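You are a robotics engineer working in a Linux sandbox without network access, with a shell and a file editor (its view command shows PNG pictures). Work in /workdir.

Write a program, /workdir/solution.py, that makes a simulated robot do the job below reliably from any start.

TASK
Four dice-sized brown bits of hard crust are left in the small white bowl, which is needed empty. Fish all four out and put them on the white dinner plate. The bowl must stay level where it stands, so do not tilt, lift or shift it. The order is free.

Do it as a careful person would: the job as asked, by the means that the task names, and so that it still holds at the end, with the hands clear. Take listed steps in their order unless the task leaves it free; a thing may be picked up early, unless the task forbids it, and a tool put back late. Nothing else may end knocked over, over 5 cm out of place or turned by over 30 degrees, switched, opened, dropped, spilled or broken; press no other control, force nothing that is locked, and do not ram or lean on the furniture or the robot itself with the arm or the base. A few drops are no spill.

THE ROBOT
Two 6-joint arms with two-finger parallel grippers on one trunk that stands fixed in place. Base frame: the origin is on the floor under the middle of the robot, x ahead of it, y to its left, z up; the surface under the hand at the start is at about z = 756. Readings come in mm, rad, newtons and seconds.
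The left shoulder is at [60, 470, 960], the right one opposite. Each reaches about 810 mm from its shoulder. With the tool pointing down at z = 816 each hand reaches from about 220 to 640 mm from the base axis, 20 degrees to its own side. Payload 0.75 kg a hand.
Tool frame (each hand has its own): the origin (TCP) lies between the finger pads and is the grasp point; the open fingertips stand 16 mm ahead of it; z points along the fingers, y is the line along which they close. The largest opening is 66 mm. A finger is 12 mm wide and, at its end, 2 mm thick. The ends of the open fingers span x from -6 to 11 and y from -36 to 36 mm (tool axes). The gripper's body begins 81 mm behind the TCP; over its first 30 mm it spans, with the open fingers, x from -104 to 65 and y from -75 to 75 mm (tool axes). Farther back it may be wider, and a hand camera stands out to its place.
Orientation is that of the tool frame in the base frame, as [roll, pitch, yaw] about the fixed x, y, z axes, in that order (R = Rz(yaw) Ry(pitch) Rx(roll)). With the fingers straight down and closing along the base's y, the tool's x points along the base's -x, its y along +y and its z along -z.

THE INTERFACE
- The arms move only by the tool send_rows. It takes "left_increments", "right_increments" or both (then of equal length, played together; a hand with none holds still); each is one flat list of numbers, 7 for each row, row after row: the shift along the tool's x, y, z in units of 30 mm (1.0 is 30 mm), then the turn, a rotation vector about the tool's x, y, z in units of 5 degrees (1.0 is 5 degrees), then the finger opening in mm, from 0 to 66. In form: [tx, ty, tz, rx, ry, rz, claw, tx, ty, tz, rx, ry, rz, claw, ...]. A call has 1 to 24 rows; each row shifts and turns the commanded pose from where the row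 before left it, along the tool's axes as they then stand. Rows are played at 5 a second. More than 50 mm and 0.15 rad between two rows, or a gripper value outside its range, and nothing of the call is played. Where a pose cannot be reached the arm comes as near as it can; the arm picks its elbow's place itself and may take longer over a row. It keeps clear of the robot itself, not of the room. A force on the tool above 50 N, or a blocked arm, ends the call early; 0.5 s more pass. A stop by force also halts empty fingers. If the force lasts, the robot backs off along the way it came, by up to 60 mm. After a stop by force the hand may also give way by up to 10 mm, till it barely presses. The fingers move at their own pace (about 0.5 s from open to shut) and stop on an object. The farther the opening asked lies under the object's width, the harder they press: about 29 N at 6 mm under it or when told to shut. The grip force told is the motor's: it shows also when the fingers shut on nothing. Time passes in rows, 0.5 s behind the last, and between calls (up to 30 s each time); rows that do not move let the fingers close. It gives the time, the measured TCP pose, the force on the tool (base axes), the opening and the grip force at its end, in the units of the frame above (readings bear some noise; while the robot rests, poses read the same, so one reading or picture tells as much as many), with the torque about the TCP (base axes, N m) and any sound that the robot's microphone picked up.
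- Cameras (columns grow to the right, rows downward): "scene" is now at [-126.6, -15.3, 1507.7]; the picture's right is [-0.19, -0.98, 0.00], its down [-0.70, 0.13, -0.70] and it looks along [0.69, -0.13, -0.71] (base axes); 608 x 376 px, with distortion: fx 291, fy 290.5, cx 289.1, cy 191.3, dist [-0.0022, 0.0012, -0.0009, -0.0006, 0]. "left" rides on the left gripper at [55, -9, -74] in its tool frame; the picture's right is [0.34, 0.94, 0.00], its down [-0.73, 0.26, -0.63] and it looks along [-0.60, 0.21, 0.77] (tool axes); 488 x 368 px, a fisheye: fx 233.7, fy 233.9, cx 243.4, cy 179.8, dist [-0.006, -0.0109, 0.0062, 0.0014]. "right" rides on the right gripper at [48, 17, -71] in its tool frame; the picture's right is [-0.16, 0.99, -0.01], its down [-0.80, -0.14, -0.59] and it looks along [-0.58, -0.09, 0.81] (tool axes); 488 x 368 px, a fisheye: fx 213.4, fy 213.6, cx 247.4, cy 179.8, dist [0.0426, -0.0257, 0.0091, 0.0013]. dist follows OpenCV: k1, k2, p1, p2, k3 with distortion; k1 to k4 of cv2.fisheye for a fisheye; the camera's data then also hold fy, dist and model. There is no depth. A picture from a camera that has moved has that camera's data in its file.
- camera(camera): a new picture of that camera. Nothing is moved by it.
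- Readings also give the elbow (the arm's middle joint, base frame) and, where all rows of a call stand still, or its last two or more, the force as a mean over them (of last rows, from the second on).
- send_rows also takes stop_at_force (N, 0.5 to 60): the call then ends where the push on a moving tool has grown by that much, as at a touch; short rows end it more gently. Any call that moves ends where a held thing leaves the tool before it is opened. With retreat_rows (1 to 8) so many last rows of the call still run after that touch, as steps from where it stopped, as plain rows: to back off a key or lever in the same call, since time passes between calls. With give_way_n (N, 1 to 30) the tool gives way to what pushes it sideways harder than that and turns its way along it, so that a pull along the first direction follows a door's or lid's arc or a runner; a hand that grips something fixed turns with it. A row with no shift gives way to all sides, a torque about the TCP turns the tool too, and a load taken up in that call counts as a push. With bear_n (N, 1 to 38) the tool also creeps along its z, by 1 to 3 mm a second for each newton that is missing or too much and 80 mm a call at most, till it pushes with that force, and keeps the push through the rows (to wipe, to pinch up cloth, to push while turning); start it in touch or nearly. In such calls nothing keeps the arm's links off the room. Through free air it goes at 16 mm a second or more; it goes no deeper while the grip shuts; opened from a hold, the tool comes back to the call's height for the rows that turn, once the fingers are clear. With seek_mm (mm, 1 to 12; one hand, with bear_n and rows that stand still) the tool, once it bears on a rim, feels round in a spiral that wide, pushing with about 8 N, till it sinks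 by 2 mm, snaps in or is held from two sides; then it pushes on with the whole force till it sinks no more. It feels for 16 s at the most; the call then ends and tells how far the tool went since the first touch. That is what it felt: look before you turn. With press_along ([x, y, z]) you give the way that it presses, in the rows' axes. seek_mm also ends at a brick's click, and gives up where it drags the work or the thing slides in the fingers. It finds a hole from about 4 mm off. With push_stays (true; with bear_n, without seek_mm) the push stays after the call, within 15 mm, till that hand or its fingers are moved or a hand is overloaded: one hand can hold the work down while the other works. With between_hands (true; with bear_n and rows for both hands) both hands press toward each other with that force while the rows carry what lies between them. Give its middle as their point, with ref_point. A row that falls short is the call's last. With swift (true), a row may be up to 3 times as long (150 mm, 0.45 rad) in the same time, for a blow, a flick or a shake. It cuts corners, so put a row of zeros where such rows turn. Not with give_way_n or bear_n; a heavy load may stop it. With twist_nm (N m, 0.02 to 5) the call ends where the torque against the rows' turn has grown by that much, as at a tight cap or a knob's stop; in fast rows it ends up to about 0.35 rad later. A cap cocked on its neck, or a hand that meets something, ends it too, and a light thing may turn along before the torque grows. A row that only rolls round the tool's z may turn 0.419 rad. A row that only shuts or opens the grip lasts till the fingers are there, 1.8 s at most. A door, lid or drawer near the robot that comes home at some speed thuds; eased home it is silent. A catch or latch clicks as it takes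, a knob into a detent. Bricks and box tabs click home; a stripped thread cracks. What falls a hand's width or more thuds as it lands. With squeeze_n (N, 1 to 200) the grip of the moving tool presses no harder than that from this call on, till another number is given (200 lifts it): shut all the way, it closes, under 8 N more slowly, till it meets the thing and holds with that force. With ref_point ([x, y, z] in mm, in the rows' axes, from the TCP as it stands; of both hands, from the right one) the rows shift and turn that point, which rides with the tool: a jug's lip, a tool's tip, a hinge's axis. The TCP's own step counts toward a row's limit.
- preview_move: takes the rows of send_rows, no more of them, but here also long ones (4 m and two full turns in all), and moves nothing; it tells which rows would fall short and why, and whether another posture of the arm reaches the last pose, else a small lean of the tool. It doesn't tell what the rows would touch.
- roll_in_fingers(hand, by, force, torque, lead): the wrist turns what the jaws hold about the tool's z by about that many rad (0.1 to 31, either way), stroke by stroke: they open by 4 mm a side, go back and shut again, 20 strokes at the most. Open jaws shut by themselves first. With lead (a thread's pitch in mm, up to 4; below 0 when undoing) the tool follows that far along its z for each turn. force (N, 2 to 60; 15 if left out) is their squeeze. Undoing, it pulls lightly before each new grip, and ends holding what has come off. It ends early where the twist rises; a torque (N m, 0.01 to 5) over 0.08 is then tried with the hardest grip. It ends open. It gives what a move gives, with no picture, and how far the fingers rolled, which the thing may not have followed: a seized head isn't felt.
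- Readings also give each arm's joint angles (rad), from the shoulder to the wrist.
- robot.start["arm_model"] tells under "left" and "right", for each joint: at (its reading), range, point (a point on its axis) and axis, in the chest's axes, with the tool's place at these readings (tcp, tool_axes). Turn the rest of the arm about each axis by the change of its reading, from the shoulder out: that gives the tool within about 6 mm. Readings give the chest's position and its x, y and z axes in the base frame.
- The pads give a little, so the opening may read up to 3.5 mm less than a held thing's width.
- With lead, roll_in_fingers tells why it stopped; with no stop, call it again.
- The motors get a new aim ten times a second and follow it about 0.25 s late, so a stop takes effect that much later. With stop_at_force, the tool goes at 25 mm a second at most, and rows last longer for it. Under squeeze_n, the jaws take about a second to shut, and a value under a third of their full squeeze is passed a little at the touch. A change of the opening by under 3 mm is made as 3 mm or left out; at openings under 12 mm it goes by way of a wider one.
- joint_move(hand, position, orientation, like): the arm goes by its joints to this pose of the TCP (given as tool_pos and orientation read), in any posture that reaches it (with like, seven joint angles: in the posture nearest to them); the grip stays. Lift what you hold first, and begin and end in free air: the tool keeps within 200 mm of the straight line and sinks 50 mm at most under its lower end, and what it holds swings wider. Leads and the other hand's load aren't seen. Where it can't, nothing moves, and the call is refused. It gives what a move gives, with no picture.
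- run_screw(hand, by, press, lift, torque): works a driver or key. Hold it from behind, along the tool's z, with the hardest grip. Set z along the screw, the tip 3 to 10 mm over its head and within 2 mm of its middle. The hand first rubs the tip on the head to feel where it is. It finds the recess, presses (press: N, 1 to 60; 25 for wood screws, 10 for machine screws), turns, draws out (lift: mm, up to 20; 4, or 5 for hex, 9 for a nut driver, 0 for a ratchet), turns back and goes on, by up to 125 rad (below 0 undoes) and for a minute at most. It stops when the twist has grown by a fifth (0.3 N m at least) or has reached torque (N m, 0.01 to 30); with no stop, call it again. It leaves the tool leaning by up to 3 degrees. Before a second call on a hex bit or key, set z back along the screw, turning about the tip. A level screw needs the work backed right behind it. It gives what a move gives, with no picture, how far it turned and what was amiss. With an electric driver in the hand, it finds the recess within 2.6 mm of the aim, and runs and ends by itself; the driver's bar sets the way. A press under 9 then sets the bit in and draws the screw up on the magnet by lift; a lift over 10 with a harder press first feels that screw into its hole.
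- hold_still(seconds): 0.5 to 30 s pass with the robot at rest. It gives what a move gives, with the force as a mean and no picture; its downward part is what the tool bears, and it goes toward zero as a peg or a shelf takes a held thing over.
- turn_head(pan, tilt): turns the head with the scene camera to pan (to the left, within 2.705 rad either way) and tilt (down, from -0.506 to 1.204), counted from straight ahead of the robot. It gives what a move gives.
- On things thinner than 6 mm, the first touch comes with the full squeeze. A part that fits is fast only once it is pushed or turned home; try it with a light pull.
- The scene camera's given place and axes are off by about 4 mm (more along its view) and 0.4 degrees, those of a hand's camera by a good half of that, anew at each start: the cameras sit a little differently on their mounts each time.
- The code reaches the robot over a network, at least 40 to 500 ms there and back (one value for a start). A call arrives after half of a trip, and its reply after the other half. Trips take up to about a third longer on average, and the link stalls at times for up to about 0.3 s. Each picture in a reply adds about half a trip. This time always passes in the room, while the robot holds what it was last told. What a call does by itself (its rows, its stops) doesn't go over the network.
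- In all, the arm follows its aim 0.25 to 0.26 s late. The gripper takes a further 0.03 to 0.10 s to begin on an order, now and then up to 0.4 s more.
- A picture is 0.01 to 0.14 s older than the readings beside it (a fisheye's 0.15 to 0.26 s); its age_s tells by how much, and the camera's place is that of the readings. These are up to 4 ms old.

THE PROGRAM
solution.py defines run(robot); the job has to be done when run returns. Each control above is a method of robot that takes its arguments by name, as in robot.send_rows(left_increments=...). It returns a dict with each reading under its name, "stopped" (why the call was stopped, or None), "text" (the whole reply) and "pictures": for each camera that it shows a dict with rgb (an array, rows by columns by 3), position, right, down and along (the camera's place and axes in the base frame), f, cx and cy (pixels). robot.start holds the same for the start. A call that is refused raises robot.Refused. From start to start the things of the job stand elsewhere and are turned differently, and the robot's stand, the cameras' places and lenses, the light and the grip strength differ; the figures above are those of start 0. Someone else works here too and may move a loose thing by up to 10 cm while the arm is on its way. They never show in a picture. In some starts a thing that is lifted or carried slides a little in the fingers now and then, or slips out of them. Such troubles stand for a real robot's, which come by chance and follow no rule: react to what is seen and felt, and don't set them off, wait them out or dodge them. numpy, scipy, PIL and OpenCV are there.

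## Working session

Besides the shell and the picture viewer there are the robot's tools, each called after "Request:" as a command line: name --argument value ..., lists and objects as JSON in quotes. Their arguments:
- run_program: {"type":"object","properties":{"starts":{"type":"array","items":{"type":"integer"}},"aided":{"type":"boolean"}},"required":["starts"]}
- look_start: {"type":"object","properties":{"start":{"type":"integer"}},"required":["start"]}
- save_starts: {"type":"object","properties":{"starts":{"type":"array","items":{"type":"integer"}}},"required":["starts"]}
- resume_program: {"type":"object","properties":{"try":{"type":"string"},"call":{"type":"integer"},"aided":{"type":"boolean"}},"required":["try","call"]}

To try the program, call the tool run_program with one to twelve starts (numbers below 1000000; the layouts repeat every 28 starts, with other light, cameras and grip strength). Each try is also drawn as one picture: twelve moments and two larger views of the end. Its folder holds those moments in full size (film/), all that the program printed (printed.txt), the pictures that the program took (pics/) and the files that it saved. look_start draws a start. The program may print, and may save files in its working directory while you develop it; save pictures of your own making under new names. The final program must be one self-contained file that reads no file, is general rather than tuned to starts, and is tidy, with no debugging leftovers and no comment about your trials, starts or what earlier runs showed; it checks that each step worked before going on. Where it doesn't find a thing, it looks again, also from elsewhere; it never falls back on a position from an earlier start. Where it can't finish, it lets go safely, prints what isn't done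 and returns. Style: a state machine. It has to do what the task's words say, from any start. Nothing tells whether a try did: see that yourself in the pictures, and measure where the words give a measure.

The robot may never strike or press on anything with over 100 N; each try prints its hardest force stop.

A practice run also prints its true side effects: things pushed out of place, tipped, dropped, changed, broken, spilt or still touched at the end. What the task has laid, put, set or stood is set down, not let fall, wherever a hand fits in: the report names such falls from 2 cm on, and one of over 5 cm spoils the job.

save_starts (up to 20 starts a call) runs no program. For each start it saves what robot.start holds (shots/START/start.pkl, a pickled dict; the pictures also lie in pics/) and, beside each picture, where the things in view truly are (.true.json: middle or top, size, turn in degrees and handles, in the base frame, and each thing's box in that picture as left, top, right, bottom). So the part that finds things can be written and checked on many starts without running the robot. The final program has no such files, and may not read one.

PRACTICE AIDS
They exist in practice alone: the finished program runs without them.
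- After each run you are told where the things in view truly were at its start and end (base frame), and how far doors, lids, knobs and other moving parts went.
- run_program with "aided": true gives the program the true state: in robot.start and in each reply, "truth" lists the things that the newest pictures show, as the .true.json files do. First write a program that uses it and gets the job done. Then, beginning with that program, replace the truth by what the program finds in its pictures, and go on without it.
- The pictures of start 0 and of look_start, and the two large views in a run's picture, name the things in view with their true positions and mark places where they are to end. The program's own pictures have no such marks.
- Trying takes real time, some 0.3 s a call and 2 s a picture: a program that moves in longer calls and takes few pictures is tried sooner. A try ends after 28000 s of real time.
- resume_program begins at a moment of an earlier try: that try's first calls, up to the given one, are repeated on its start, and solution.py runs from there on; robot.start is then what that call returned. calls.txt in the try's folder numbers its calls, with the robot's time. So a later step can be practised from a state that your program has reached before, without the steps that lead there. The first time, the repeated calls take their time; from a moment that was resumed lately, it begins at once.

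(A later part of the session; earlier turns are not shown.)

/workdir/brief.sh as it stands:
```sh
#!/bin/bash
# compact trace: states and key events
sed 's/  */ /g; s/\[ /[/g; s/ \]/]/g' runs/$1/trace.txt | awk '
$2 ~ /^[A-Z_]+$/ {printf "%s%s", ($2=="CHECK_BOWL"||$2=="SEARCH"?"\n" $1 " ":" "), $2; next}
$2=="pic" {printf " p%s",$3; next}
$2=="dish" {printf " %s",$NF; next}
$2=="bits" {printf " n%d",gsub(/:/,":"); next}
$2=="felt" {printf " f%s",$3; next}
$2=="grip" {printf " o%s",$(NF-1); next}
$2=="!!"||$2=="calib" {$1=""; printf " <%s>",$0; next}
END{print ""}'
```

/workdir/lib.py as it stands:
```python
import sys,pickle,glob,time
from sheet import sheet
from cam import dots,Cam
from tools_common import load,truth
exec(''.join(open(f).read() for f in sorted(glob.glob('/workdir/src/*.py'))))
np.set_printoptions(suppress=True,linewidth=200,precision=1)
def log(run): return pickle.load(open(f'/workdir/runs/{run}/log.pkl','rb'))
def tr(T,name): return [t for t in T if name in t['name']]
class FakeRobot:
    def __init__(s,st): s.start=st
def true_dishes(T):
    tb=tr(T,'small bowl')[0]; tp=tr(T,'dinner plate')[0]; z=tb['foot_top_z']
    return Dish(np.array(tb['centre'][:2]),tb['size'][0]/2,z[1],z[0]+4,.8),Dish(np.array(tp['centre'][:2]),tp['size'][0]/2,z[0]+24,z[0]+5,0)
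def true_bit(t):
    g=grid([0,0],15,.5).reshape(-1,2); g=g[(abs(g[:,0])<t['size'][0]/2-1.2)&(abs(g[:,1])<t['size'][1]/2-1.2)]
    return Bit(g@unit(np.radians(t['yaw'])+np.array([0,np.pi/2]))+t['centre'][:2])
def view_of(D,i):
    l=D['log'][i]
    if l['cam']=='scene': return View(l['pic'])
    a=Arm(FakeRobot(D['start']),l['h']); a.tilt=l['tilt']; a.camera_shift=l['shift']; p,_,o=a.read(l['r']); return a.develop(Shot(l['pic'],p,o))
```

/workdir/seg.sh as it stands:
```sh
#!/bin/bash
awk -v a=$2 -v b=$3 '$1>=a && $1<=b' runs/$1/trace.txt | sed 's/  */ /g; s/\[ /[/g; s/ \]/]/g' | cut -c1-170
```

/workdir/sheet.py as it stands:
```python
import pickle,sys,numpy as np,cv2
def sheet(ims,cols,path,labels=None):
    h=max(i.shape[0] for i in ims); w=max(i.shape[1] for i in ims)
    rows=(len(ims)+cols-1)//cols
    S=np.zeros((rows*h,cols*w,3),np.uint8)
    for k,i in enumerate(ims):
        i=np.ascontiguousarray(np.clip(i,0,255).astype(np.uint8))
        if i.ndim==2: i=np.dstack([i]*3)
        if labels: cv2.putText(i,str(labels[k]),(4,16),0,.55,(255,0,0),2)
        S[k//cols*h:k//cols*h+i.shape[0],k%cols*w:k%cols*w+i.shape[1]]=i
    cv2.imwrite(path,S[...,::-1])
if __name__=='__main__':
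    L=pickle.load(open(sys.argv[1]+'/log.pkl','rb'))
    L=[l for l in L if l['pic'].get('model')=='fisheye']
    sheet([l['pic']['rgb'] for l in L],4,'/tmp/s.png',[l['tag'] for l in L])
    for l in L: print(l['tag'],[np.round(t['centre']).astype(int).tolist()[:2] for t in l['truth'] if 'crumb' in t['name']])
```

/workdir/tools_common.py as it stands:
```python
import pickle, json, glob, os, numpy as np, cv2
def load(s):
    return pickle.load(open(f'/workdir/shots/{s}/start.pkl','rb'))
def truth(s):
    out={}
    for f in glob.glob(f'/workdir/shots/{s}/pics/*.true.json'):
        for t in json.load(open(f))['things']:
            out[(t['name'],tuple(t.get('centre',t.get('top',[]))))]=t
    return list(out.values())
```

```bash
cd /workdir; for s in 1 2; do ./brief.sh 009_start$s; done; ./brief.sh 009_start10 | cut -c1-200 | head -12; cat > bowlmoves.py <<'EOF'
from lib import *
for run in sys.argv[1:]:
  last=None; out=[]
  for i,l in enumerate(log(run)['log']):
    b=tr(l['truth'],'small bowl')
    if b and (b[0]['centre'],b[0]['yaw'])!=last: last=(b[0]['centre'],b[0]['yaw']); out.append(f"p{i}{l['tag'][:5]}:{int(last[0][0])},{int(last[0][1])}")
  print(run,*out)
EOF
python3 bowlmoves.py 009_start1 009_start2 009_start10
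```

```text
 LOCATE p0 q1.00 q0.97 SURVEY p1 o0.0 p2 p3 q1.00 o65.9 p4 p5 q1.00 q1.00 q1.00 q1.00 q1.00 q1.00 q1.00 q1.00 < calib True [1.4 6.2] [0. 3.8 -0.8] 0.99 [401.9 591.2] R 67.6 rim 813.5 floor 760.3>
13.3 CHECK_BOWL p6 q1.00 n4 APPROACH p7 q0.57 n4 ALIGN o28.1 p8 n0
26.8 CHECK_BOWL p9 q1.00 n4 APPROACH p10 q0.95 n4 ALIGN o36.7 p11 n3 GRASP f4.0 o16.9 CARRY p12 q1.00 SET_DOWN p13 f1.2 o27.4 CHECK_PLATE p14 q1.00 n1
60.8 CHECK_BOWL p15 q1.00 n3 APPROACH p16 q0.48 n3 ALIGN o28.1 p17 n1 GRASP f3.4 o9.7 CARRY p18 q1.00 SET_DOWN p19 f0.6 o18.7 CHECK_PLATE p20 q1.00 n2
100.5 CHECK_BOWL p21 q0.86 n2 APPROACH p22 q0.99 n2 ALIGN o34.6 p23 n1 GRASP f-1.3 o15.8 CARRY p24 q1.00 SET_DOWN p25 f0.3 o26.6 CHECK_PLATE p26 q1.00 n3
143.6 CHECK_BOWL p27 q1.00 n1 APPROACH p28 q0.76 n1 ALIGN o33.5 p29 n1 GRASP f-0.3 < !! stopped in row 1 (left hand): the force on the tool passed its limit at 50 N (the readings are from after the stop); the commanded pose is now the measured one {}> RECOVER
167.7 CHECK_BOWL p30 q0.99 n1 APPROACH p31 q0.99 n1 ALIGN o28.1 p32 n3 GRASP f0.0 < !! stopped in row 1 (left hand): the force on the tool passed its limit at 51 N (the readings are from after the stop); the commanded pose is now the measured one {}> RECOVER CARRY p33 q1.00 SET_DOWN p34 f4.6 o17.6 CHECK_PLATE p35 q1.00 n4
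202.2 CHECK_BOWL p36 q1.00 n0 CHECK_PLATE p37 q1.00 n4 WITHDRAW
 LOCATE p0 q1.00 q1.00 SURVEY p1 o0.0 p2 p3 q1.00 o66.1 p4 p5 q1.00 q0.91 q1.00 q0.90 q1.00 q0.90 q1.00 q0.90 < calib True [0.5 2.3] [0.2 -1.9 -0.2] 0.92 [319.9 -124.7] R 67.9 rim 814.6 floor 761.2>
18.8 CHECK_BOWL p6 q0.99 n4 APPROACH p7 q0.98 n4 ALIGN o29.1 p8 n2 GRASP f5.0 o9.8 CARRY p9 q1.00 SET_DOWN p10 f-0.9 o20.7 CHECK_PLATE p11 q1.00 n1
65.2 CHECK_BOWL p12 q0.99 n3 APPROACH p13 q0.73 n2 ALIGN o30.8 p14 n1 GRASP f0.1 o9.8 CARRY p15 q1.00 SET_DOWN p16 f-0.1 o18.8 CHECK_PLATE p17 q1.00 n2
110.3 CHECK_BOWL p18 q0.96 n2 APPROACH p19 q0.63 n2 ALIGN o37.8 p20 n1 GRASP f-0.5 o18.2 CARRY p21 q1.00 SET_DOWN p22 f-1.1 o26.6 CHECK_PLATE p23 q1.00 n3
160.1 CHECK_BOWL p24 q1.00 n1 APPROACH p25 q0.73 n1 ALIGN o33.9 p26 n1 GRASP f-2.0 o17.9 CARRY p27 q0.99 SET_DOWN p28 f-2.6 o29.1 CHECK_PLATE p29 q1.00 n4
209.5 CHECK_BOWL p30 q0.97 n0 CHECK_PLATE p31 q1.00 n4 WITHDRAW
 LOCATE p0 q1.00 q0.92 SURVEY p1 o0.0 p2 p3 q1.00 o66.0 p4 p5 q1.00 q0.82 q1.00 q0.79 q1.00 q0.80 q1.00 q0.80 < calib True [-2.2 1.6] [0. 0. 0.] 0.80 [413.7 61.7] R 69.7 rim 821.0 floor 766.0>
16.1 CHECK_BOWL p6 q1.00 n4 APPROACH p7 q0.99 n4 ALIGN o27.9 p8 n1
32.1 CHECK_BOWL p9 q1.00 n4 APPROACH p10 q0.96 n3 ALIGN o29.0 p11 n1 GRASP f4.2 o9.2 CARRY p12 q0.97 SET_DOWN p13 f-2.0 o20.2 CHECK_PLATE p14 q1.00 n1
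75.0 CHECK_BOWL p15 q1.00 n3 APPROACH p16 q0.53 n2 ALIGN o31.0 p17 n3 GRASP f1.2 o7.9 < !! stopped in row 3 (left hand): the held thing left the tool; the commanded pose is now the measured one {}> RE
102.4 CHECK_BOWL p18 q0.99 n3 APPROACH p19 q0.60 n3 ALIGN o29.9 p20 n3 GRASP f1.5 o0.0
126.1 CHECK_BOWL p21 q1.00 n3 APPROACH p22 q0.58 n2 ALIGN o29.9 p23 n3 GRASP f1.1 < !! stopped in row 1 (left hand): the force on the tool passed its limit at 50 N (the readings are from after the sto
149.7 CHECK_BOWL p24 q1.00 n3 APPROACH p25 q0.58 n3 ALIGN o29.9 p26 n2 GRASP f1.6 o0.0
172.9 CHECK_BOWL p27 q1.00 n3 APPROACH p28 q0.53 n2 ALIGN o30.8 p29 n2 GRASP f0.8 o9.5 < !! stopped in row 4 (left hand): the held thing left the tool; the commanded pose is now the measured one {}> R
197.3 CHECK_BOWL p30 q1.00 n3 APPROACH p31 q0.67 n3 ALIGN o29.9 p32 n2 GRASP f1.5 o7.5 < !! stopped in row 3 (left hand): the held thing left the tool; the commanded pose is now the measured one {}> R
220.2 CHECK_BOWL p33 q1.00 n3 APPROACH p34 q0.94 n2 ALIGN o38.1 p35 n1 GRASP f-2.0 o0.0
252.0 CHECK_BOWL p36 q1.00 n3 APPROACH p37 q0.98 n2 ALIGN o29.0 p38 n1 GRASP f-0.0 < !! stopped in row 1 (left hand): the held thing left the tool; the commanded pose is now the measured one {}> RECOV
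285.1 CHECK_BOWL p39 q1.00 n3 APPROACH p40 q0.98 n2 ALIGN o37.8 p41 n1 GRASP f-1.9 o15.4 < !! stopped in row 4 (left hand): the held thing left the tool; the commanded pose is now the measured one {}>
009_start1 p0LOCAT:404,589 p12CARRY:403,590 p18CARRY:404,590 p24CARRY:404,594 p30CHECK:423,593 p33CARRY:424,595
009_start2 p0LOCAT:320,-124 p9CARRY:319,-125 p15CARRY:322,-123 p21CARRY:324,-132 p27CARRY:324,-133
009_start10 p0LOCAT:414,58 p18CHECK:412,57 p24CHECK:409,58 p27CHECK:410,59 p30CHECK:408,59 p36CHECK:408,58 p39CHECK:413,62 p42CHECK:414,60 p45CHECK:409,58 p48CHECK:410,58 p54CHECK:410,59 p57CHECK:416,56 p60CHECK:437,62 p63CHECK:445,63 p66CHECK:453,62 p69CHECK:475,63 p72CHECK:477,61 p76CHECK:484,57
```

```bash
cd /workdir && ./seg.sh 009_start1 154 168 | grep -v "dish\|pic"| cut -c1-140; echo; ./seg.sh 009_start10 136 149 | grep -v "dish\|pic" | cut -c1-140; echo; ./seg.sh 009_start2 126 138 | grep -v "dish\|pic" | cut -c1-140
```

```text
 155.3 move [443.4 584.5 793.4] h164 l[24.1 3.4] err [0.5 -1.2 1.] F [3.1, 2.2, 7.9] o 33.5
 155.3 bits [443.9 584.7]:109
 155.3 GRASP
 156.9 move [444.1 584.7 772.4] h164 l[24.1 3.4] err [-0.3 -1. -0.9] F [-2.1, 0.9, 5.2] o 33.5
 157.7 creep_down [444.5 583.7 770.8] [0.9, 2.0, 5.7] ([443, 593, 766], 85.0, 0, 17) [[404.0, 594.0]] o 33.5 0.0
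 158.4 creep_down [445. 583. 768.8] [0.6, 2.8, 5.2] ([443, 593, 766], 85.0, 0, 17) [[404.0, 594.0]] o 33.5 0.2
 159.2 creep_down [444.8 582.4 767.3] [-0.8, 1.2, 6.1] ([443, 593, 766], 85.0, 0, 17) [[404.0, 594.0]] o 33.5 0.0
 159.9 creep_down [445.2 582.5 767.1] [-2.3, 1.0, 9.0] ([444, 593, 766], 85.0, 0, 17) [[404.0, 594.0]] o 33.5 0.3
 159.9 felt -0.3
 160.9 move [444.1 584.7 774.1] h164 l[24.1 3.4] err [-0.6 0.2 -1.2] F [6.4, 1.5, -11.0] o 33.5
 161.7 move [444.1 584.7 769.6] h164 l[24.1 3.4] err [-0.7 -0.8 1.] F [-1.9, 1.2, 5.2] o 33.5
 162.4 creep_down [444. 583.5 768.6] [-0.5, 1.0, 5.5] ([443, 593, 766], 85.0, 0, 17) [[404.0, 595.0]] o 33.5 0.1
 163.2 creep_down [443.9 583.5 767.7] [-1.7, -0.4, 6.3] ([443, 593, 766], 85.0, 0, 17) [[404.0, 595.0]] o 33.5 0.0
 165.6 !! stopped in row 1 (left hand): the force on the tool passed its limit at 50 N (the readings are from after the stop); the commanded
 165.6 RECOVER
 167.7 move [446.4 586.2 845.5] h164 l[24.8 3.8] err [-4.7 -2.3 -5.4] F [-1.6, -1.1, -12.4] o 0.0
 167.7 CHECK_BOWL

 136.8 move [381.7 78.5 800.6] h-73 l[17.2 10.3] err [0.6 -0.8 1.] F [2.0, -3.7, 5.3] o 29.9
 136.8 bits [356.1 75.]:48 [381.6 82.4]:182 [358.2 96.5]:152
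 136.8 GRASP
 138.5 move [382.7 79. 779.6] h-73 l[17.2 10.3] err [0.7 -0.1 1.2] F [-0.5, 0.3, 4.2] o 29.9
 139.3 creep_down [383.4 78.7 778.2] [1.4, -1.5, 3.5] ([380, 75, 773], -74.0, 0, 19) [[412.0, 57.0]] o 29.9 0.1
 140.2 creep_down [383.4 78.8 776.1] [1.0, -1.1, 4.8] ([380, 75, 773], -74.0, 0, 19) [[412.0, 57.0]] o 29.9 0.1
 141.0 creep_down [383.8 78.7 775.6] [0.4, 0.0, 8.4] ([380, 75, 773], -74.0, 0, 19) [[412.0, 57.0]] o 29.7 0.0
 141.8 creep_down [383.8 78.8 775.7] [16.4, -19.8, 11.5] ([380, 75, 773], -74.0, 0, 19) [[412.0, 57.0]] o 29.5 0.0
 141.8 felt 1.1
 142.8 move [382.7 79. 782.7] h-73 l[17.2 10.3] err [0.1 0.5 -1.9] F [16.6, -21.4, -7.3] o 29.9
 143.7 move [382.7 79. 778.2] h-73 l[17.2 10.3] err [0.6 -0.4 1.6] F [22.0, -25.8, -6.0] o 29.9
 144.5 creep_down [383.8 78.5 778.9] [20.3, -25.8, -4.7] ([380, 75, 773], -74.0, 0, 19) [[412.0, 57.0]] o 29.9 0.1
 145.3 creep_down [384. 78.2 778.7] [15.9, -18.1, -5.1] ([380, 75, 773], -74.0, 0, 19) [[412.0, 57.0]] o 29.9 0.1
 147.6 !! stopped in row 1 (left hand): the force on the tool passed its limit at 50 N (the readings are from after the stop); the commanded
 147.6 RECOVER

 127.5 move [287.9 -135.6 775.1] h3 l[17.2 6.9] err [0. 0.6 0.1] F [-1.5, -2.2, 4.9] o 37.8
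 128.5 creep_down [287. -136.1 771.8] [-5.6, -5.7, 4.2] ([290, -135, 770], -81.0, 0, 21) [[322.0, -123.0]] o 37.8 0.0
 129.5 creep_down [286.3 -136.5 770.1] [-4.9, -6.5, 5.1] ([290, -135, 770], -81.0, 0, 21) [[322.0, -123.0]] o 37.8 0.0
 130.5 creep_down [286.9 -135.5 769.8] [-3.0, -4.8, 7.8] ([290, -135, 770], -81.0, 0, 21) [[322.0, -123.0]] o 37.8 0.2
 131.5 creep_down [287.1 -135.2 769.6] [-2.1, -4.2, 8.8] ([290, -135, 770], -81.0, 0, 21) [[322.0, -123.0]] o 37.8 0.0
 131.5 felt -0.5
 132.8 move [287.9 -135.6 776.6] h3 l[17.2 6.9] err [-1.2 -0.7 -0.2] F [3.8, 6.6, -8.8] o 37.8
 133.8 move [287.9 -135.6 772.1] h3 l[17.2 6.9] err [0.6 0.2 1.] F [-8.4, -9.8, 5.5] o 37.8
 134.8 creep_down [288.4 -135.3 770.6] [-8.1, -9.8, 4.5] ([290, -136, 770], -81.0, 0, 21) [[322.0, -123.0]] o 37.8 0.0
 135.8 creep_down [288.4 -135.3 770.6] [-9.3, -9.8, 5.0] ([290, -136, 770], -81.0, 0, 21) [[322.0, -123.0]] o 37.8 0.0
 137.0 creep_down [289.3 -134.9 769.7] [-9.6, -11.3, 4.1] ([290, -135, 770], -81.0, 0, 21) [[322.0, -123.0]] o 37.8 0.1
```

```bash
cd /workdir && ls && wc -l src/*.py dev.py && cat src/a_head.py src/b_geometry.py
```

```text
bowlmoves.py
brief.sh
cam.py
dev.py
ed.py
exp2.py
exp3.py
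exp4.py
exp5.py
explib.py
kin.py
lib.py
old
pics
runs
seg.sh
sheet.py
shots
show.py
solution.py
src
start0
t_plan.py
t_pnp.py
t_rival.py
t_scene.py
tools_common.py
   45 src/a_head.py
  114 src/b_geometry.py
  207 src/c_vision.py
  246 src/d_arm.py
  121 src/e_plan.py
  276 src/f_job.py
   54 dev.py
 1063 total
"""Fish four bits of crust out of a small bowl and set them down on a dinner plate.

The scene camera finds the two dishes; the hand camera then measures the bowl and
guides the fingertips to each bit. Floors are found by touch. Lengths are in mm and
angles in rad throughout.
"""
from collections import Counter
from dataclasses import dataclass, replace
from enum import Enum, auto
from functools import cache

import cv2
import numpy as np
from scipy import ndimage
from scipy.optimize import least_squares
from scipy.spatial.transform import Rotation

# The robot.
JOINTS = [0, 1, 3, 4, 5, 6]
JITTER = np.array([2.0, 3.0, 5.0, 2.5, 3.5, 3.0]) / 1000
LEAST_ELBOW_BEND = 0.55
MOST_ROLL = 2.8
TIP = np.array([3.0, 0.0, 16.0])
WIDE_OPEN = 66.0
SQUEEZE = 7.0
# Sections of a finger: height over its tip, back edge, front edge, thickness.
FINGER = np.array([(0, -5, 5.5, 1.2), (45, -24, 15.5, 22.2), (52, -27, 22, 25.3), (58, -30, 25, 25.3),
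                   (68, -30, 23, 25.3), (90, -30, 20, 25.3)])
# Half the outline of the hand's underside (camera, rail, bracket), from the fingertips in tool axes.
PALM = np.array([(64, 0, -80), (64, 30, -80), (22, 35, -95), (22, 75, -95), (-35, 75, -95),
                 (-40, 35, -97), (-120, 35, -100), (-120, 0, -100)])

# Rough sizes, which serve only to begin the search.
TABLE = 760.0
BOWL_RADIUS = 69.0
BOWL_SHAPE = 0.86
PLATE_RADIUS = 92.0
PLATE_HEIGHT = 24.0
CHINA = 5.0
BITS = 4
BIT_HEIGHT = 8.0
BIT_AREA = 170.0
# The height allowed for bulky things that stand near the dishes.
TALL = 260.0
DARK = 65


# ---------------------------------------------------------------- geometry

def unit(angle):
    return np.stack([np.cos(angle), np.sin(angle)], -1)


def bearing(vector):
    return np.arctan2(vector[..., 1], vector[..., 0])


def length(vector):
    return np.linalg.norm(vector, axis=-1)


def wrap(angle):
    return (angle + np.pi) % (2 * np.pi) - np.pi


def at_height(xy, z):
    xy = np.asarray(xy, float)
    return np.concatenate([xy, np.broadcast_to(z, xy.shape[:-1])[..., None]], -1)


def grid(centre, half, step):
    axis = np.arange(-half, half + step / 2, step)
    return np.stack(np.meshgrid(axis, axis), -1) + centre


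def disc(centre, radius, step):
    points = grid(centre, step * (radius // step), step).reshape(-1, 2)
    return points[length(points - centre) <= radius]


def turn(vector):
    return Rotation.from_rotvec(vector).as_matrix()


def turn_vector(matrix):
    return Rotation.from_matrix(matrix).as_rotvec()


def leaning(lean):
    """The turn that tips the upright toward lean, by the angle that is its length."""
    return turn(np.cross([0, 0, 1], at_height(lean, 0)))


def pointing_down(heading, lean=(0.0, 0.0)):
    """Tool axes with the hand camera looking along heading and the wrist leant toward lean."""
    return leaning(lean) @ turn(np.multiply.outer(heading, [0, 0, 1])) @ np.diag([-1.0, 1.0, -1.0])


@dataclass
class Pose:
    """Where the middle of the fingertips is, and the tool's axes; or a whole stack of both."""
    tip: np.ndarray
    axes: np.ndarray

    def __getitem__(self, index):
        return Pose(self.tip[index], self.axes[index])

    @property
    def xy(self):
        return self.tip[..., :2]

    @property
    def z(self):
        return self.tip[..., 2]

    @property
    def lean(self):
        up = -self.axes[:, 2]
        return unit(bearing(up)) * np.arctan2(length(up[:2]), up[2])

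    @property
    def heading(self):
        return bearing(-leaning(-self.lean) @ self.axes[:, 0])

    def place(self, points):
        return self.tip[..., None, :] + points @ np.swapaxes(self.axes, -1, -2)

    def at(self, z):
        return Pose(at_height(self.xy, z), self.axes)

    def angle_to(self, other):
        return np.arccos(np.clip(((self.axes * other.axes).sum((-1, -2)) - 1) / 2, -1, 1))

    def toward(self, other, part):
        return Pose(self.tip + part * (other.tip - self.tip),
                    self.axes @ turn(part * turn_vector(self.axes.T @ other.axes)))


def finger_corners(opening, heights):
    """Corners of the fingers' sections in tool axes, by finger and height; the outer two come last."""
    back, front, thick = (np.interp(heights, FINGER[:, 0], column) for column in FINGER.T[1:])
    one = np.stack([np.stack([x, opening / 2 + y, -heights], -1)
                    for y in (0 * thick, thick) for x in (back, front)], 1)
    return np.array([one * [1, -1, 1], one])


def fingertips(opening):
    return finger_corners(opening, np.zeros(1)).reshape(-1, 3)


def finger_edges(opening):
    return finger_corners(opening, np.r_[0:36:12, 36:72:5, 75.0])[:, :, 2:].reshape(-1, 3)


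@cache
def palm_edges():
    half = np.concatenate([np.linspace(a, b, int(length(b - a) / 12) + 1, endpoint=False)
                           for a, b in zip(PALM, PALM[1:])])
    return np.concatenate([half, half * [1, -1, 1]])
```

```bash
cd /workdir && cat src/c_vision.py
```

```text
# ---------------------------------------------------------------- vision

class View:
    """One picture with its camera model."""

    def __init__(self, picture):
        rgb = np.asarray(picture["rgb"], np.float32)
        self.position = np.array(picture["position"], float)
        axes = np.array([picture["right"], picture["down"], picture["along"]], float).T
        self.axes = Rotation.from_matrix(axes).as_matrix()
        self.focal = np.array([picture["f"], picture.get("fy", picture["f"])], float)
        self.middle = np.array([picture["cx"], picture["cy"]], float)
        self.dist = np.array(picture.get("dist", np.zeros(5)), float)
        self.fisheye = picture.get("model") == "fisheye"
        self.colour = np.log(cv2.GaussianBlur(rgb, (0, 0), 0.7) + 8)
        self.pale = self.colour @ np.float32([-0.5, -0.5, 1])
        self.light = rgb.max(2)
        self.hidden = np.float32(cv2.blur(self.light, (5, 5)) < 10)

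    def project(self, points):
        x, y, z = np.moveaxis((points - self.position) @ self.axes, -1, 0)
        k = self.dist
        if self.fisheye:
            off = np.hypot(x, y) + 1e-9
            angle = np.arctan2(off, z)
            scale = angle * np.polyval([k[3], k[2], k[1], k[0], 1], angle ** 2) / off
            flat = [x * scale, y * scale]
        else:
            z = np.maximum(z, np.hypot(x, y) / 3 + 1e-9)
            x, y = x / z, y / z
            r2 = x * x + y * y
            scale = np.polyval([k[4], k[1], k[0], 1], r2)
            flat = [x * scale + 2 * k[2] * x * y + k[3] * (r2 + 2 * x * x),
                    y * scale + 2 * k[3] * x * y + k[2] * (r2 + 2 * y * y)]
        return np.stack(flat, -1) * self.focal + self.middle

    def pixel_size(self, point):
        return length(point - self.position) / self.focal[0]

    def shows(self, pixels):
        return sample(self.hidden, pixels, 1.0) < 0.5


def sample(image, pixels, outside=None):
    mode = {"mode": "nearest"} if outside is None else {"mode": "constant", "cval": outside}
    return ndimage.map_coordinates(image, [pixels[..., 1], pixels[..., 0]], order=1, **mode)


def round_kernel(size):
    return cv2.getStructuringElement(cv2.MORPH_ELLIPSE, (int(size) | 1,) * 2)


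def finger_mask(view, pose, opening):
    mask = np.zeros(view.light.shape, np.uint8)
    for sections in view.project(pose.place(finger_corners(opening, np.linspace(0, 90, 15)))):
        for pair in zip(sections, sections[1:]):
            cv2.fillConvexPoly(mask, cv2.convexHull(np.int32(np.concatenate(pair) * 16)), 1, shift=4)
    return np.float32(mask)


def camera_error(view, pose, opening):
    """How far, in tool axes, a hand camera sits from its given place, and how sure that is."""
    tips = view.project(pose.place(fingertips(opening)))
    (left, top), (right, bottom) = np.int32(tips.min(0)) - 18, np.int32(tips.max(0)) + [18, 4]
    model = finger_mask(view, pose, opening)[top:bottom, left:right]
    light = view.light[top - 18:bottom + 18, left - 18:right + 18]
    dark, bright = np.percentile(light, [15, 80])
    darkness = -np.float32(np.clip((light - dark) / (bright - dark + 1), 0.3, 0.7))
    _, match, _, at = cv2.minMaxLoc(cv2.matchTemplate(darkness, model, cv2.TM_CCOEFF_NORMED))
    shift = view.axes[:, :2] @ (18 - np.array(at)) * view.pixel_size(pose.tip)
    return shift @ pose.axes, match


@dataclass
class Dish:
    """A round white dish; wall is the height of its upright side as a part of the radius."""
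    xy: np.ndarray
    radius: float
    rim: float
    floor: float
    wall: float
    quality: float = 0.0

    def holds(self, xy):
        return length(xy - self.xy) < self.radius

    def clearance(self, points, inside):
        """How far points are from the wall, for a hand that reaches inside or beside it."""
        out, over = length(points[..., :2] - self.xy), points[..., 2] - self.rim
        beside = np.where(inside, self.radius - CHINA + 0.04 * np.minimum(over, 0) - out, out - self.radius)
        return np.where(over > 0, np.hypot(np.maximum(beside, 0), over), beside).min(-1)


def outline(view, dish, xy, radius, count):
    """Directions, scales and heights of the dish's outline: its rim, or its foot where the wall shows."""
    out = unit(np.linspace(0, 2 * np.pi, count, endpoint=False))
    beyond = (view.position[:2] - xy) @ out.T - radius
    drop = dish.wall * radius
    foot = beyond * drop > 0.03 * radius * (view.position[2] - dish.rim)
    return out, np.where(foot, 0.97, 1.0), np.where(foot, dish.rim - drop, dish.rim)


def outline_score(view, dish, centres, radius):
    out, scale, z = outline(view, dish, centres, radius, 32)
    inner, outer = (view.project(at_height(centres[:, None] + out * (radius * scale + gap)[..., None], z))
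                    for gap in (-8, 8))
    seen = view.shows(inner) & view.shows(outer)
    white, light = sample(view.pale, inner), sample(view.light, inner)
    edge = white - sample(view.pale, outer) - 0.5 * np.abs(white - np.median(white, axis=1, keepdims=True))
    counts = seen & (light > 0.4 * np.median(view.light[view.light > DARK]))
    return (np.clip(edge / 0.12, -0.3, 1) * counts).sum(1) / np.maximum(seen.sum(1), 14)


def rim_edges(view, dish, reach):
    """Where white ends, on spokes across the outline; also how many spokes are in view."""
    out, scale, z = outline(view, dish, dish.xy, dish.radius, 120)
    pixel = view.pixel_size(at_height(dish.xy, dish.rim))
    radii = dish.radius * scale[:, None] + np.arange(-reach - 3 * pixel, reach + 3 * pixel, pixel / 4)
    pixels = view.project(at_height(dish.xy + out[:, None] * radii[..., None], z[:, None]))
    fall = -16 * ndimage.gaussian_filter1d(sample(view.pale, pixels), 4, axis=1, order=1, mode="nearest")
    best = np.arange(len(out)), np.argmax(fall, axis=1)
    seen = ndimage.minimum_filter1d(view.shows(pixels), 17, axis=1)[best]
    good = seen & (fall[best] > 0.06) & (sample(view.light, pixels[:, 0]) > DARK)
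    return (dish.xy + out * radii[best][:, None])[good], scale[good], seen.sum()


def fit_dish(view, dish, resize):
    pixel = view.pixel_size(at_height(dish.xy, dish.rim))
    for reach in (10, 4):
        points, scale, seen = rim_edges(view, dish, reach)
        if len(points) < 16:
            return replace(dish, quality=0.0)
        fit = least_squares(lambda v: length(points - v[:2]) - (dish.radius + resize * v[2]) * scale,
                            [*dish.xy, 0.0], loss="cauchy", f_scale=pixel)
        on_edge = np.sum(np.abs(fit.fun) < 1.5 + pixel)
        dish = replace(dish, xy=fit.x[:2], radius=dish.radius + resize * fit.x[2], quality=on_edge / max(seen, 48))
    return dish


def find_dish(view, dish, centres, spread=0.0):
    """The best match for the dish round the given centres, its size free by the part spread; or None."""
    radii = np.unique(dish.radius * (1 + spread * np.array([-0.5, 0, 0.5])))
    scores = np.array([outline_score(view, dish, centres, radius) for radius in radii])
    score, size = scores.max(0), scores.argmax(0)
    found, merit = None, 0.0
    for _ in range(4):
        best = np.argmax(score)
        if score[best] < 0.25:
            break
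        fit = fit_dish(view, replace(dish, xy=centres[best], radius=radii[size[best]]), spread > 0)
        if abs(fit.radius / dish.radius - 1) <= spread and fit.quality > 0.45 and fit.quality * score[best] > merit:
            found, merit = fit, fit.quality * score[best]
        score[length(centres - centres[best]) < dish.radius / 2] = 0
    return found


def has_moved(view, dish):
    points, _, seen = rim_edges(view, dish, 12)
    return seen > 12 and len(points) < 0.5 * seen


@dataclass
class Bit:
    """The points of a bit's footprint."""
    points: np.ndarray

    @property
    def xy(self):
        return self.points.mean(0)

    @property
    def direction(self):
        return bearing(np.linalg.eigh(np.cov(self.points.T))[1][:, 1])

    def span(self, directions):
        """Its middle and its width along each direction."""
        along = directions @ cv2.convexHull(np.float32(self.points))[:, 0].T
        return (along.max(-1) + along.min(-1)) / 2, np.ptp(along, axis=-1) + 2.5


def split_bits(mask, xy, step):
    """The patches of a mask; one that is too large for a single bit is cut across its length."""
    labels, count = ndimage.label(mask)
    bits = []
    for label in range(1, count + 1):
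        patch = Bit(xy[labels == label])
        size = len(patch.points) * step ** 2 / BIT_AREA
        if 0.25 < size < BITS + 1:
            order = np.argsort(patch.points @ unit(patch.direction))
            bits += [Bit(part) for part in np.array_split(patch.points[order], max(int(size + 0.4), 1))]
    return bits


def find_bits(view, centre, radius, floor):
    """Brown things on white china; a footprint is what the outlines at two heights share."""
    step = 0.5
    xy = grid(centre, radius, step)
    low, high = (view.project(at_height(xy, floor + part * BIT_HEIGHT)) for part in (0.3, 0.7))
    pale = np.maximum(sample(view.pale, low), sample(view.pale, high))
    seen = view.shows(low) & (length(xy - centre) < radius)
    smooth = np.float32(np.where(seen, ndimage.uniform_filter(pale, 5), -9))
    brown = (cv2.morphologyEx(smooth, cv2.MORPH_CLOSE, round_kernel(24 / step)) - pale) * seen
    peak = ndimage.maximum_filter(ndimage.uniform_filter(brown, 9), 17)
    mask = ndimage.binary_fill_holes((brown > 0.5 * peak) & (peak > 0.14))
    return split_bits(ndimage.binary_opening(mask, iterations=3), xy, step)
```

```bash
cd /workdir && cat src/d_arm.py
```

```text
# ---------------------------------------------------------------- the arm

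class Interrupted(Exception):
    """A move ended early or could not be made."""


class Kinematics:
    def __init__(self, start, side):
        model = start["arm_model"][side]
        chest, chest_axes = np.array(start["chest position"]), np.array(start["chest axes"])
        self.zero = np.array(model["at"])[JOINTS]
        self.limits = np.array(model["range"])[JOINTS]
        self.points = np.array(model["point"])[JOINTS] @ chest_axes + chest
        self.directions = np.array(model["axis"])[JOINTS] @ chest_axes
        self.directions /= length(self.directions)[:, None]
        self.axes = Rotation.from_matrix((np.array(model["tool_axes"]) @ chest_axes).T).as_matrix()
        self.tip = np.array(model["tcp"]) @ chest_axes + chest + self.axes @ TIP
        stretched, points, _ = self.chain(np.array([0, 0, LEAST_ELBOW_BEND, 0, 0, 0]))
        self.shoulder = at_height(points[0, :2], points[1, 2])
        self.reach = length(points[4] - self.shoulder)
        self.hand_length = length(stretched.tip - points[4])

    def chain(self, joints):
        rotation, shift, points, directions = np.eye(3), np.zeros(3), [], []
        steps = turn(self.directions * (joints - self.zero)[:, None])
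        for point, direction, step in zip(self.points, self.directions, steps):
            points.append(rotation @ point + shift)
            directions.append(rotation @ direction)
            shift = shift + rotation @ (point - step @ point)
            rotation = rotation @ step
        return Pose(rotation @ self.tip + shift, rotation @ self.axes), np.array(points), np.array(directions)

    def solve(self, goal, joints):
        """Joint angles for a pose, near the given ones; None where it is out of reach."""
        for _ in range(40):
            pose, points, directions = self.chain(joints)
            error = np.r_[goal.tip - pose.tip, turn_vector(goal.axes @ pose.axes.T)]
            jacobian = np.c_[np.cross(directions, pose.tip - points), directions].T
            change = np.linalg.lstsq(jacobian, error, rcond=None)[0]
            size = np.abs(change).max()
            if size < 1e-5:
                return joints
            joints = np.clip(joints + change * min(1, 0.4 / size), *self.limits.T)
        return None

    def outward(self, xy):
        return bearing(xy - self.shoulder[:2])

    def overreach(self, pose):
        return length(pose.tip - self.hand_length * pose.axes[..., 2] - self.shoulder) - self.reach

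    def within_reach(self, pose):
        """The pose with its wrist leant toward the shoulder as far as the arm's length asks."""
        for _ in range(40):
            if self.overreach(pose) <= 0:
                break
            pose = Pose(pose.tip, leaning(-0.025 * unit(self.outward(pose.xy))) @ pose.axes)
        return pose

    def upright(self, xy, z, heading):
        outward = self.outward(xy)
        heading = outward + np.clip(wrap(heading - outward), -MOST_ROLL, MOST_ROLL)
        return self.within_reach(Pose(at_height(xy, z), pointing_down(heading)))

    def roll(self, pose):
        return wrap(pose.heading - self.outward(pose.xy))

    def line(self, start, goal, parts):
        """Poses on the straight way, turning the way round that keeps the wrist off its stop."""
        first, last = (np.r_[pose.tip, self.roll(pose), pose.lean] for pose in (start, goal))
        way = first + np.outer(parts, last - first)
        return Pose(way[:, :3], pointing_down(self.outward(way[:, :2]) + way[:, 3], way[:, 4:]))


class Friction:
    """Where the joints come to rest: at aim + lag turning forward, at aim + lag + play turning back.

    Both figures are refined from the readings by a small Kalman filter for each joint.
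    """

    def __init__(self, model):
        self.model = model
        self.figures = np.array([[-3.3, 6.6], [-6, 43], [-11, 17], [-3, 6], [-3, 12], [-2.5, 5]]) / 1000
        spread = np.array([[3, 2], [6, 8], [7, 5], [3, 2], [4, 3], [3, 2]]) / 1000
        self.doubt = np.array([np.diag(row ** 2) for row in spread])

    def weights(self, joints, direction):
        wrist = self.model.chain(joints)[1][4]
        load = np.ones(6)
        load[1] = 0.15 + 0.85 * length(wrist[:2] - self.model.shoulder[:2]) / 520
        return np.c_[np.ones(6), load * (1 - direction) / 2]

    def lag(self, joints, direction):
        return (self.weights(joints, direction) * self.figures).sum(1)

    def learn(self, joints, direction, surprise):
        weights = self.weights(joints, direction)
        for i in np.flatnonzero(direction):
            self.doubt[i] += np.diag([0.4 * JITTER[i], 0.2 * JITTER[i]]) ** 2
            link = self.doubt[i] @ weights[i]
            variance = weights[i] @ link + JITTER[i] ** 2
            limit = 3 * np.sqrt(variance)
            self.figures[i] += link / variance * np.clip(surprise[i], -limit, limit)
            self.doubt[i] -= np.outer(link, link) / variance


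@dataclass
class Shot:
    """A hand camera's picture with the readings that go with it."""
    picture: dict
    reading: Pose
    opening: float


class Arm:
    """One arm with its gripper and camera, corrected for friction and for the tilt that its motors miss."""

    def __init__(self, robot, side):
        self.robot, self.side = robot, side
        self.model = Kinematics(robot.start, side)
        self.friction = Friction(self.model)
        self.reading, self.joints, self.opening = self.read(robot.start)
        self.aim = self.joints.copy()
        self.aim_lost = np.zeros(6, bool)
        self.claw = WIDE_OPEN
        self.tilt = np.zeros(2)
        self.camera_shift, self.camera_match = np.zeros(3), 0.8

    def read(self, reply):
        axes = Rotation.from_euler("xyz", reply[f"{self.side}_orientation"]).as_matrix()
        pose = Pose(np.array(reply[f"{self.side}_tool_pos"]) + axes @ TIP, axes)
        joints = np.array(reply[f"{self.side}_joint angles"])[JOINTS]
        exact = self.model.solve(pose, joints)
        return pose, joints if exact is None else exact, reply[f"{self.side}_opening"]

    def tilt_axes(self, xy):
        return unit(self.model.outward(xy) + np.array([0, np.pi / 2]))

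    def unseen_turn(self, xy):
        return leaning(self.tilt @ self.tilt_axes(xy))

    @property
    def pose(self):
        return Pose(self.reading.tip, self.unseen_turn(self.reading.xy) @ self.reading.axes)

    @property
    def holding(self):
        return self.claw == 0 and self.opening > 3

    def shoot(self):
        shot = Shot(self.robot.camera(camera=self.side)["pictures"][self.side], self.reading, self.opening)
        if self.opening < WIDE_OPEN / 2 and not self.holding:
            shift, match = camera_error(View(shot.picture), shot.reading, shot.opening)
            if match > self.camera_match:
                self.camera_shift, self.camera_match = shift, match
        return shot

    def develop(self, shot):
        view, pose = View(shot.picture), shot.reading
        view.position += pose.axes @ self.camera_shift
        view.hidden = cv2.dilate(np.maximum(view.hidden, finger_mask(view, pose, shot.opening)), round_kernel(3))
        unseen = self.unseen_turn(pose.xy)
        view.position, view.axes = pose.tip + unseen @ (view.position - pose.tip), unseen @ view.axes
        return view

    def look(self):
        return self.develop(self.shoot())

    def play(self, aims, rest=0, **options):
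        rows, last = [], self.model.chain(self.aim)[0]
        for aim in aims:
            first, goal = last, self.model.chain(aim)[0]
            parts = int(max(length(goal.tip - first.tip) / 45, first.angle_to(goal) / 0.145)) + 1
            for part in range(1, parts + 1):
                pose = first.toward(goal, part / parts)
                shift = last.axes.T @ (pose.tip - last.tip - (pose.axes - last.axes) @ TIP)
                rows.append([*shift / 30, *np.degrees(turn_vector(last.axes.T @ pose.axes)) / 5, self.claw])
                last = pose
            self.aim = aim.copy()
        rows += [[0] * 6 + [self.claw]] * rest
        for first in range(0, len(rows), 24):
            numbers = [float(value) for row in rows[first:first + 24] for value in row]
            try:
                reply = self.robot.send_rows(**{f"{self.side}_increments": numbers}, **options)
                self.reading, self.joints, self.opening = self.read(reply)
                trouble = reply["stopped"] or next((key for key in reply if "out of reach" in key), None)
            except self.robot.Refused as refusal:
                trouble = f"refused: {refusal}"
            if trouble:
                self.aim, self.aim_lost[:] = self.joints.copy(), True
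                raise Interrupted(trouble)

    def follow(self, path, rest, free):
        """Runs through a list of joint angles; free says that nothing can be touched on the way."""
        direction, turned_at, lag, aims = np.zeros(6), self.joints, self.joints - self.aim, []
        for joints in path:
            moves = np.abs(joints - turned_at) > 0.4 * JITTER
            direction = np.where(moves, np.sign(joints - turned_at), direction)
            turned_at = np.where(moves, joints, turned_at)
            lag = np.where(direction != 0, self.friction.lag(joints, direction), lag)
            aims.append(joints - lag)
        self.play(aims, rest)
        if free:
            surprise = self.joints - self.aim - self.friction.lag(self.joints, direction)
            found = self.aim_lost & (direction != 0)
            self.aim[found] += surprise[found]
            self.aim_lost &= ~found
            self.friction.learn(self.joints, direction * ~found, surprise)

    def move(self, goal, speed=120.0, rest=0, free=True):
        start, joints, path = self.pose, self.joints, []
        angle = np.hypot(self.model.roll(goal) - self.model.roll(start), 2 * length(goal.lean - start.lean))
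        count = int(5 * max(length(goal.tip - start.tip) / speed, angle / 0.6)) + 1
        for pose in self.model.line(start, goal, (1 - np.cos(np.pi * np.arange(1, count + 1) / count)) / 2):
            joints = self.model.solve(Pose(pose.tip, self.unseen_turn(pose.xy).T @ pose.axes), joints)
            if joints is None:
                raise Interrupted("out of reach")
            path.append(joints)
        self.follow(path, rest, free)

    def rise(self, z, speed=120.0):
        if self.pose.z < z - 5:
            self.move(self.model.within_reach(self.pose.at(z)), speed)

    def grip(self, opening, squeeze=200):
        self.claw = float(min(opening, WIDE_OPEN))
        self.play([], rest=1, squeeze_n=squeeze)

    def creep_down(self, lowest):
        """Goes on down to that height in small steps; True if the hand meets something first."""
        start, first_aim, first_joints = self.reading, self.aim, self.joints
        z = start.z
        while self.reading.z > lowest + 0.5:
            before = self.reading.z
            step = min(before - lowest, 2.0)
            z -= step
            joints = self.model.solve(start.at(z), first_joints)
            if joints is None:
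                raise Interrupted("out of reach")
            self.play([first_aim + joints - first_joints])
            behind = self.reading.z - z
            if behind > 6 or (behind > 2.3 and before - self.reading.z < 0.3 * step):
                return True
        return False
```

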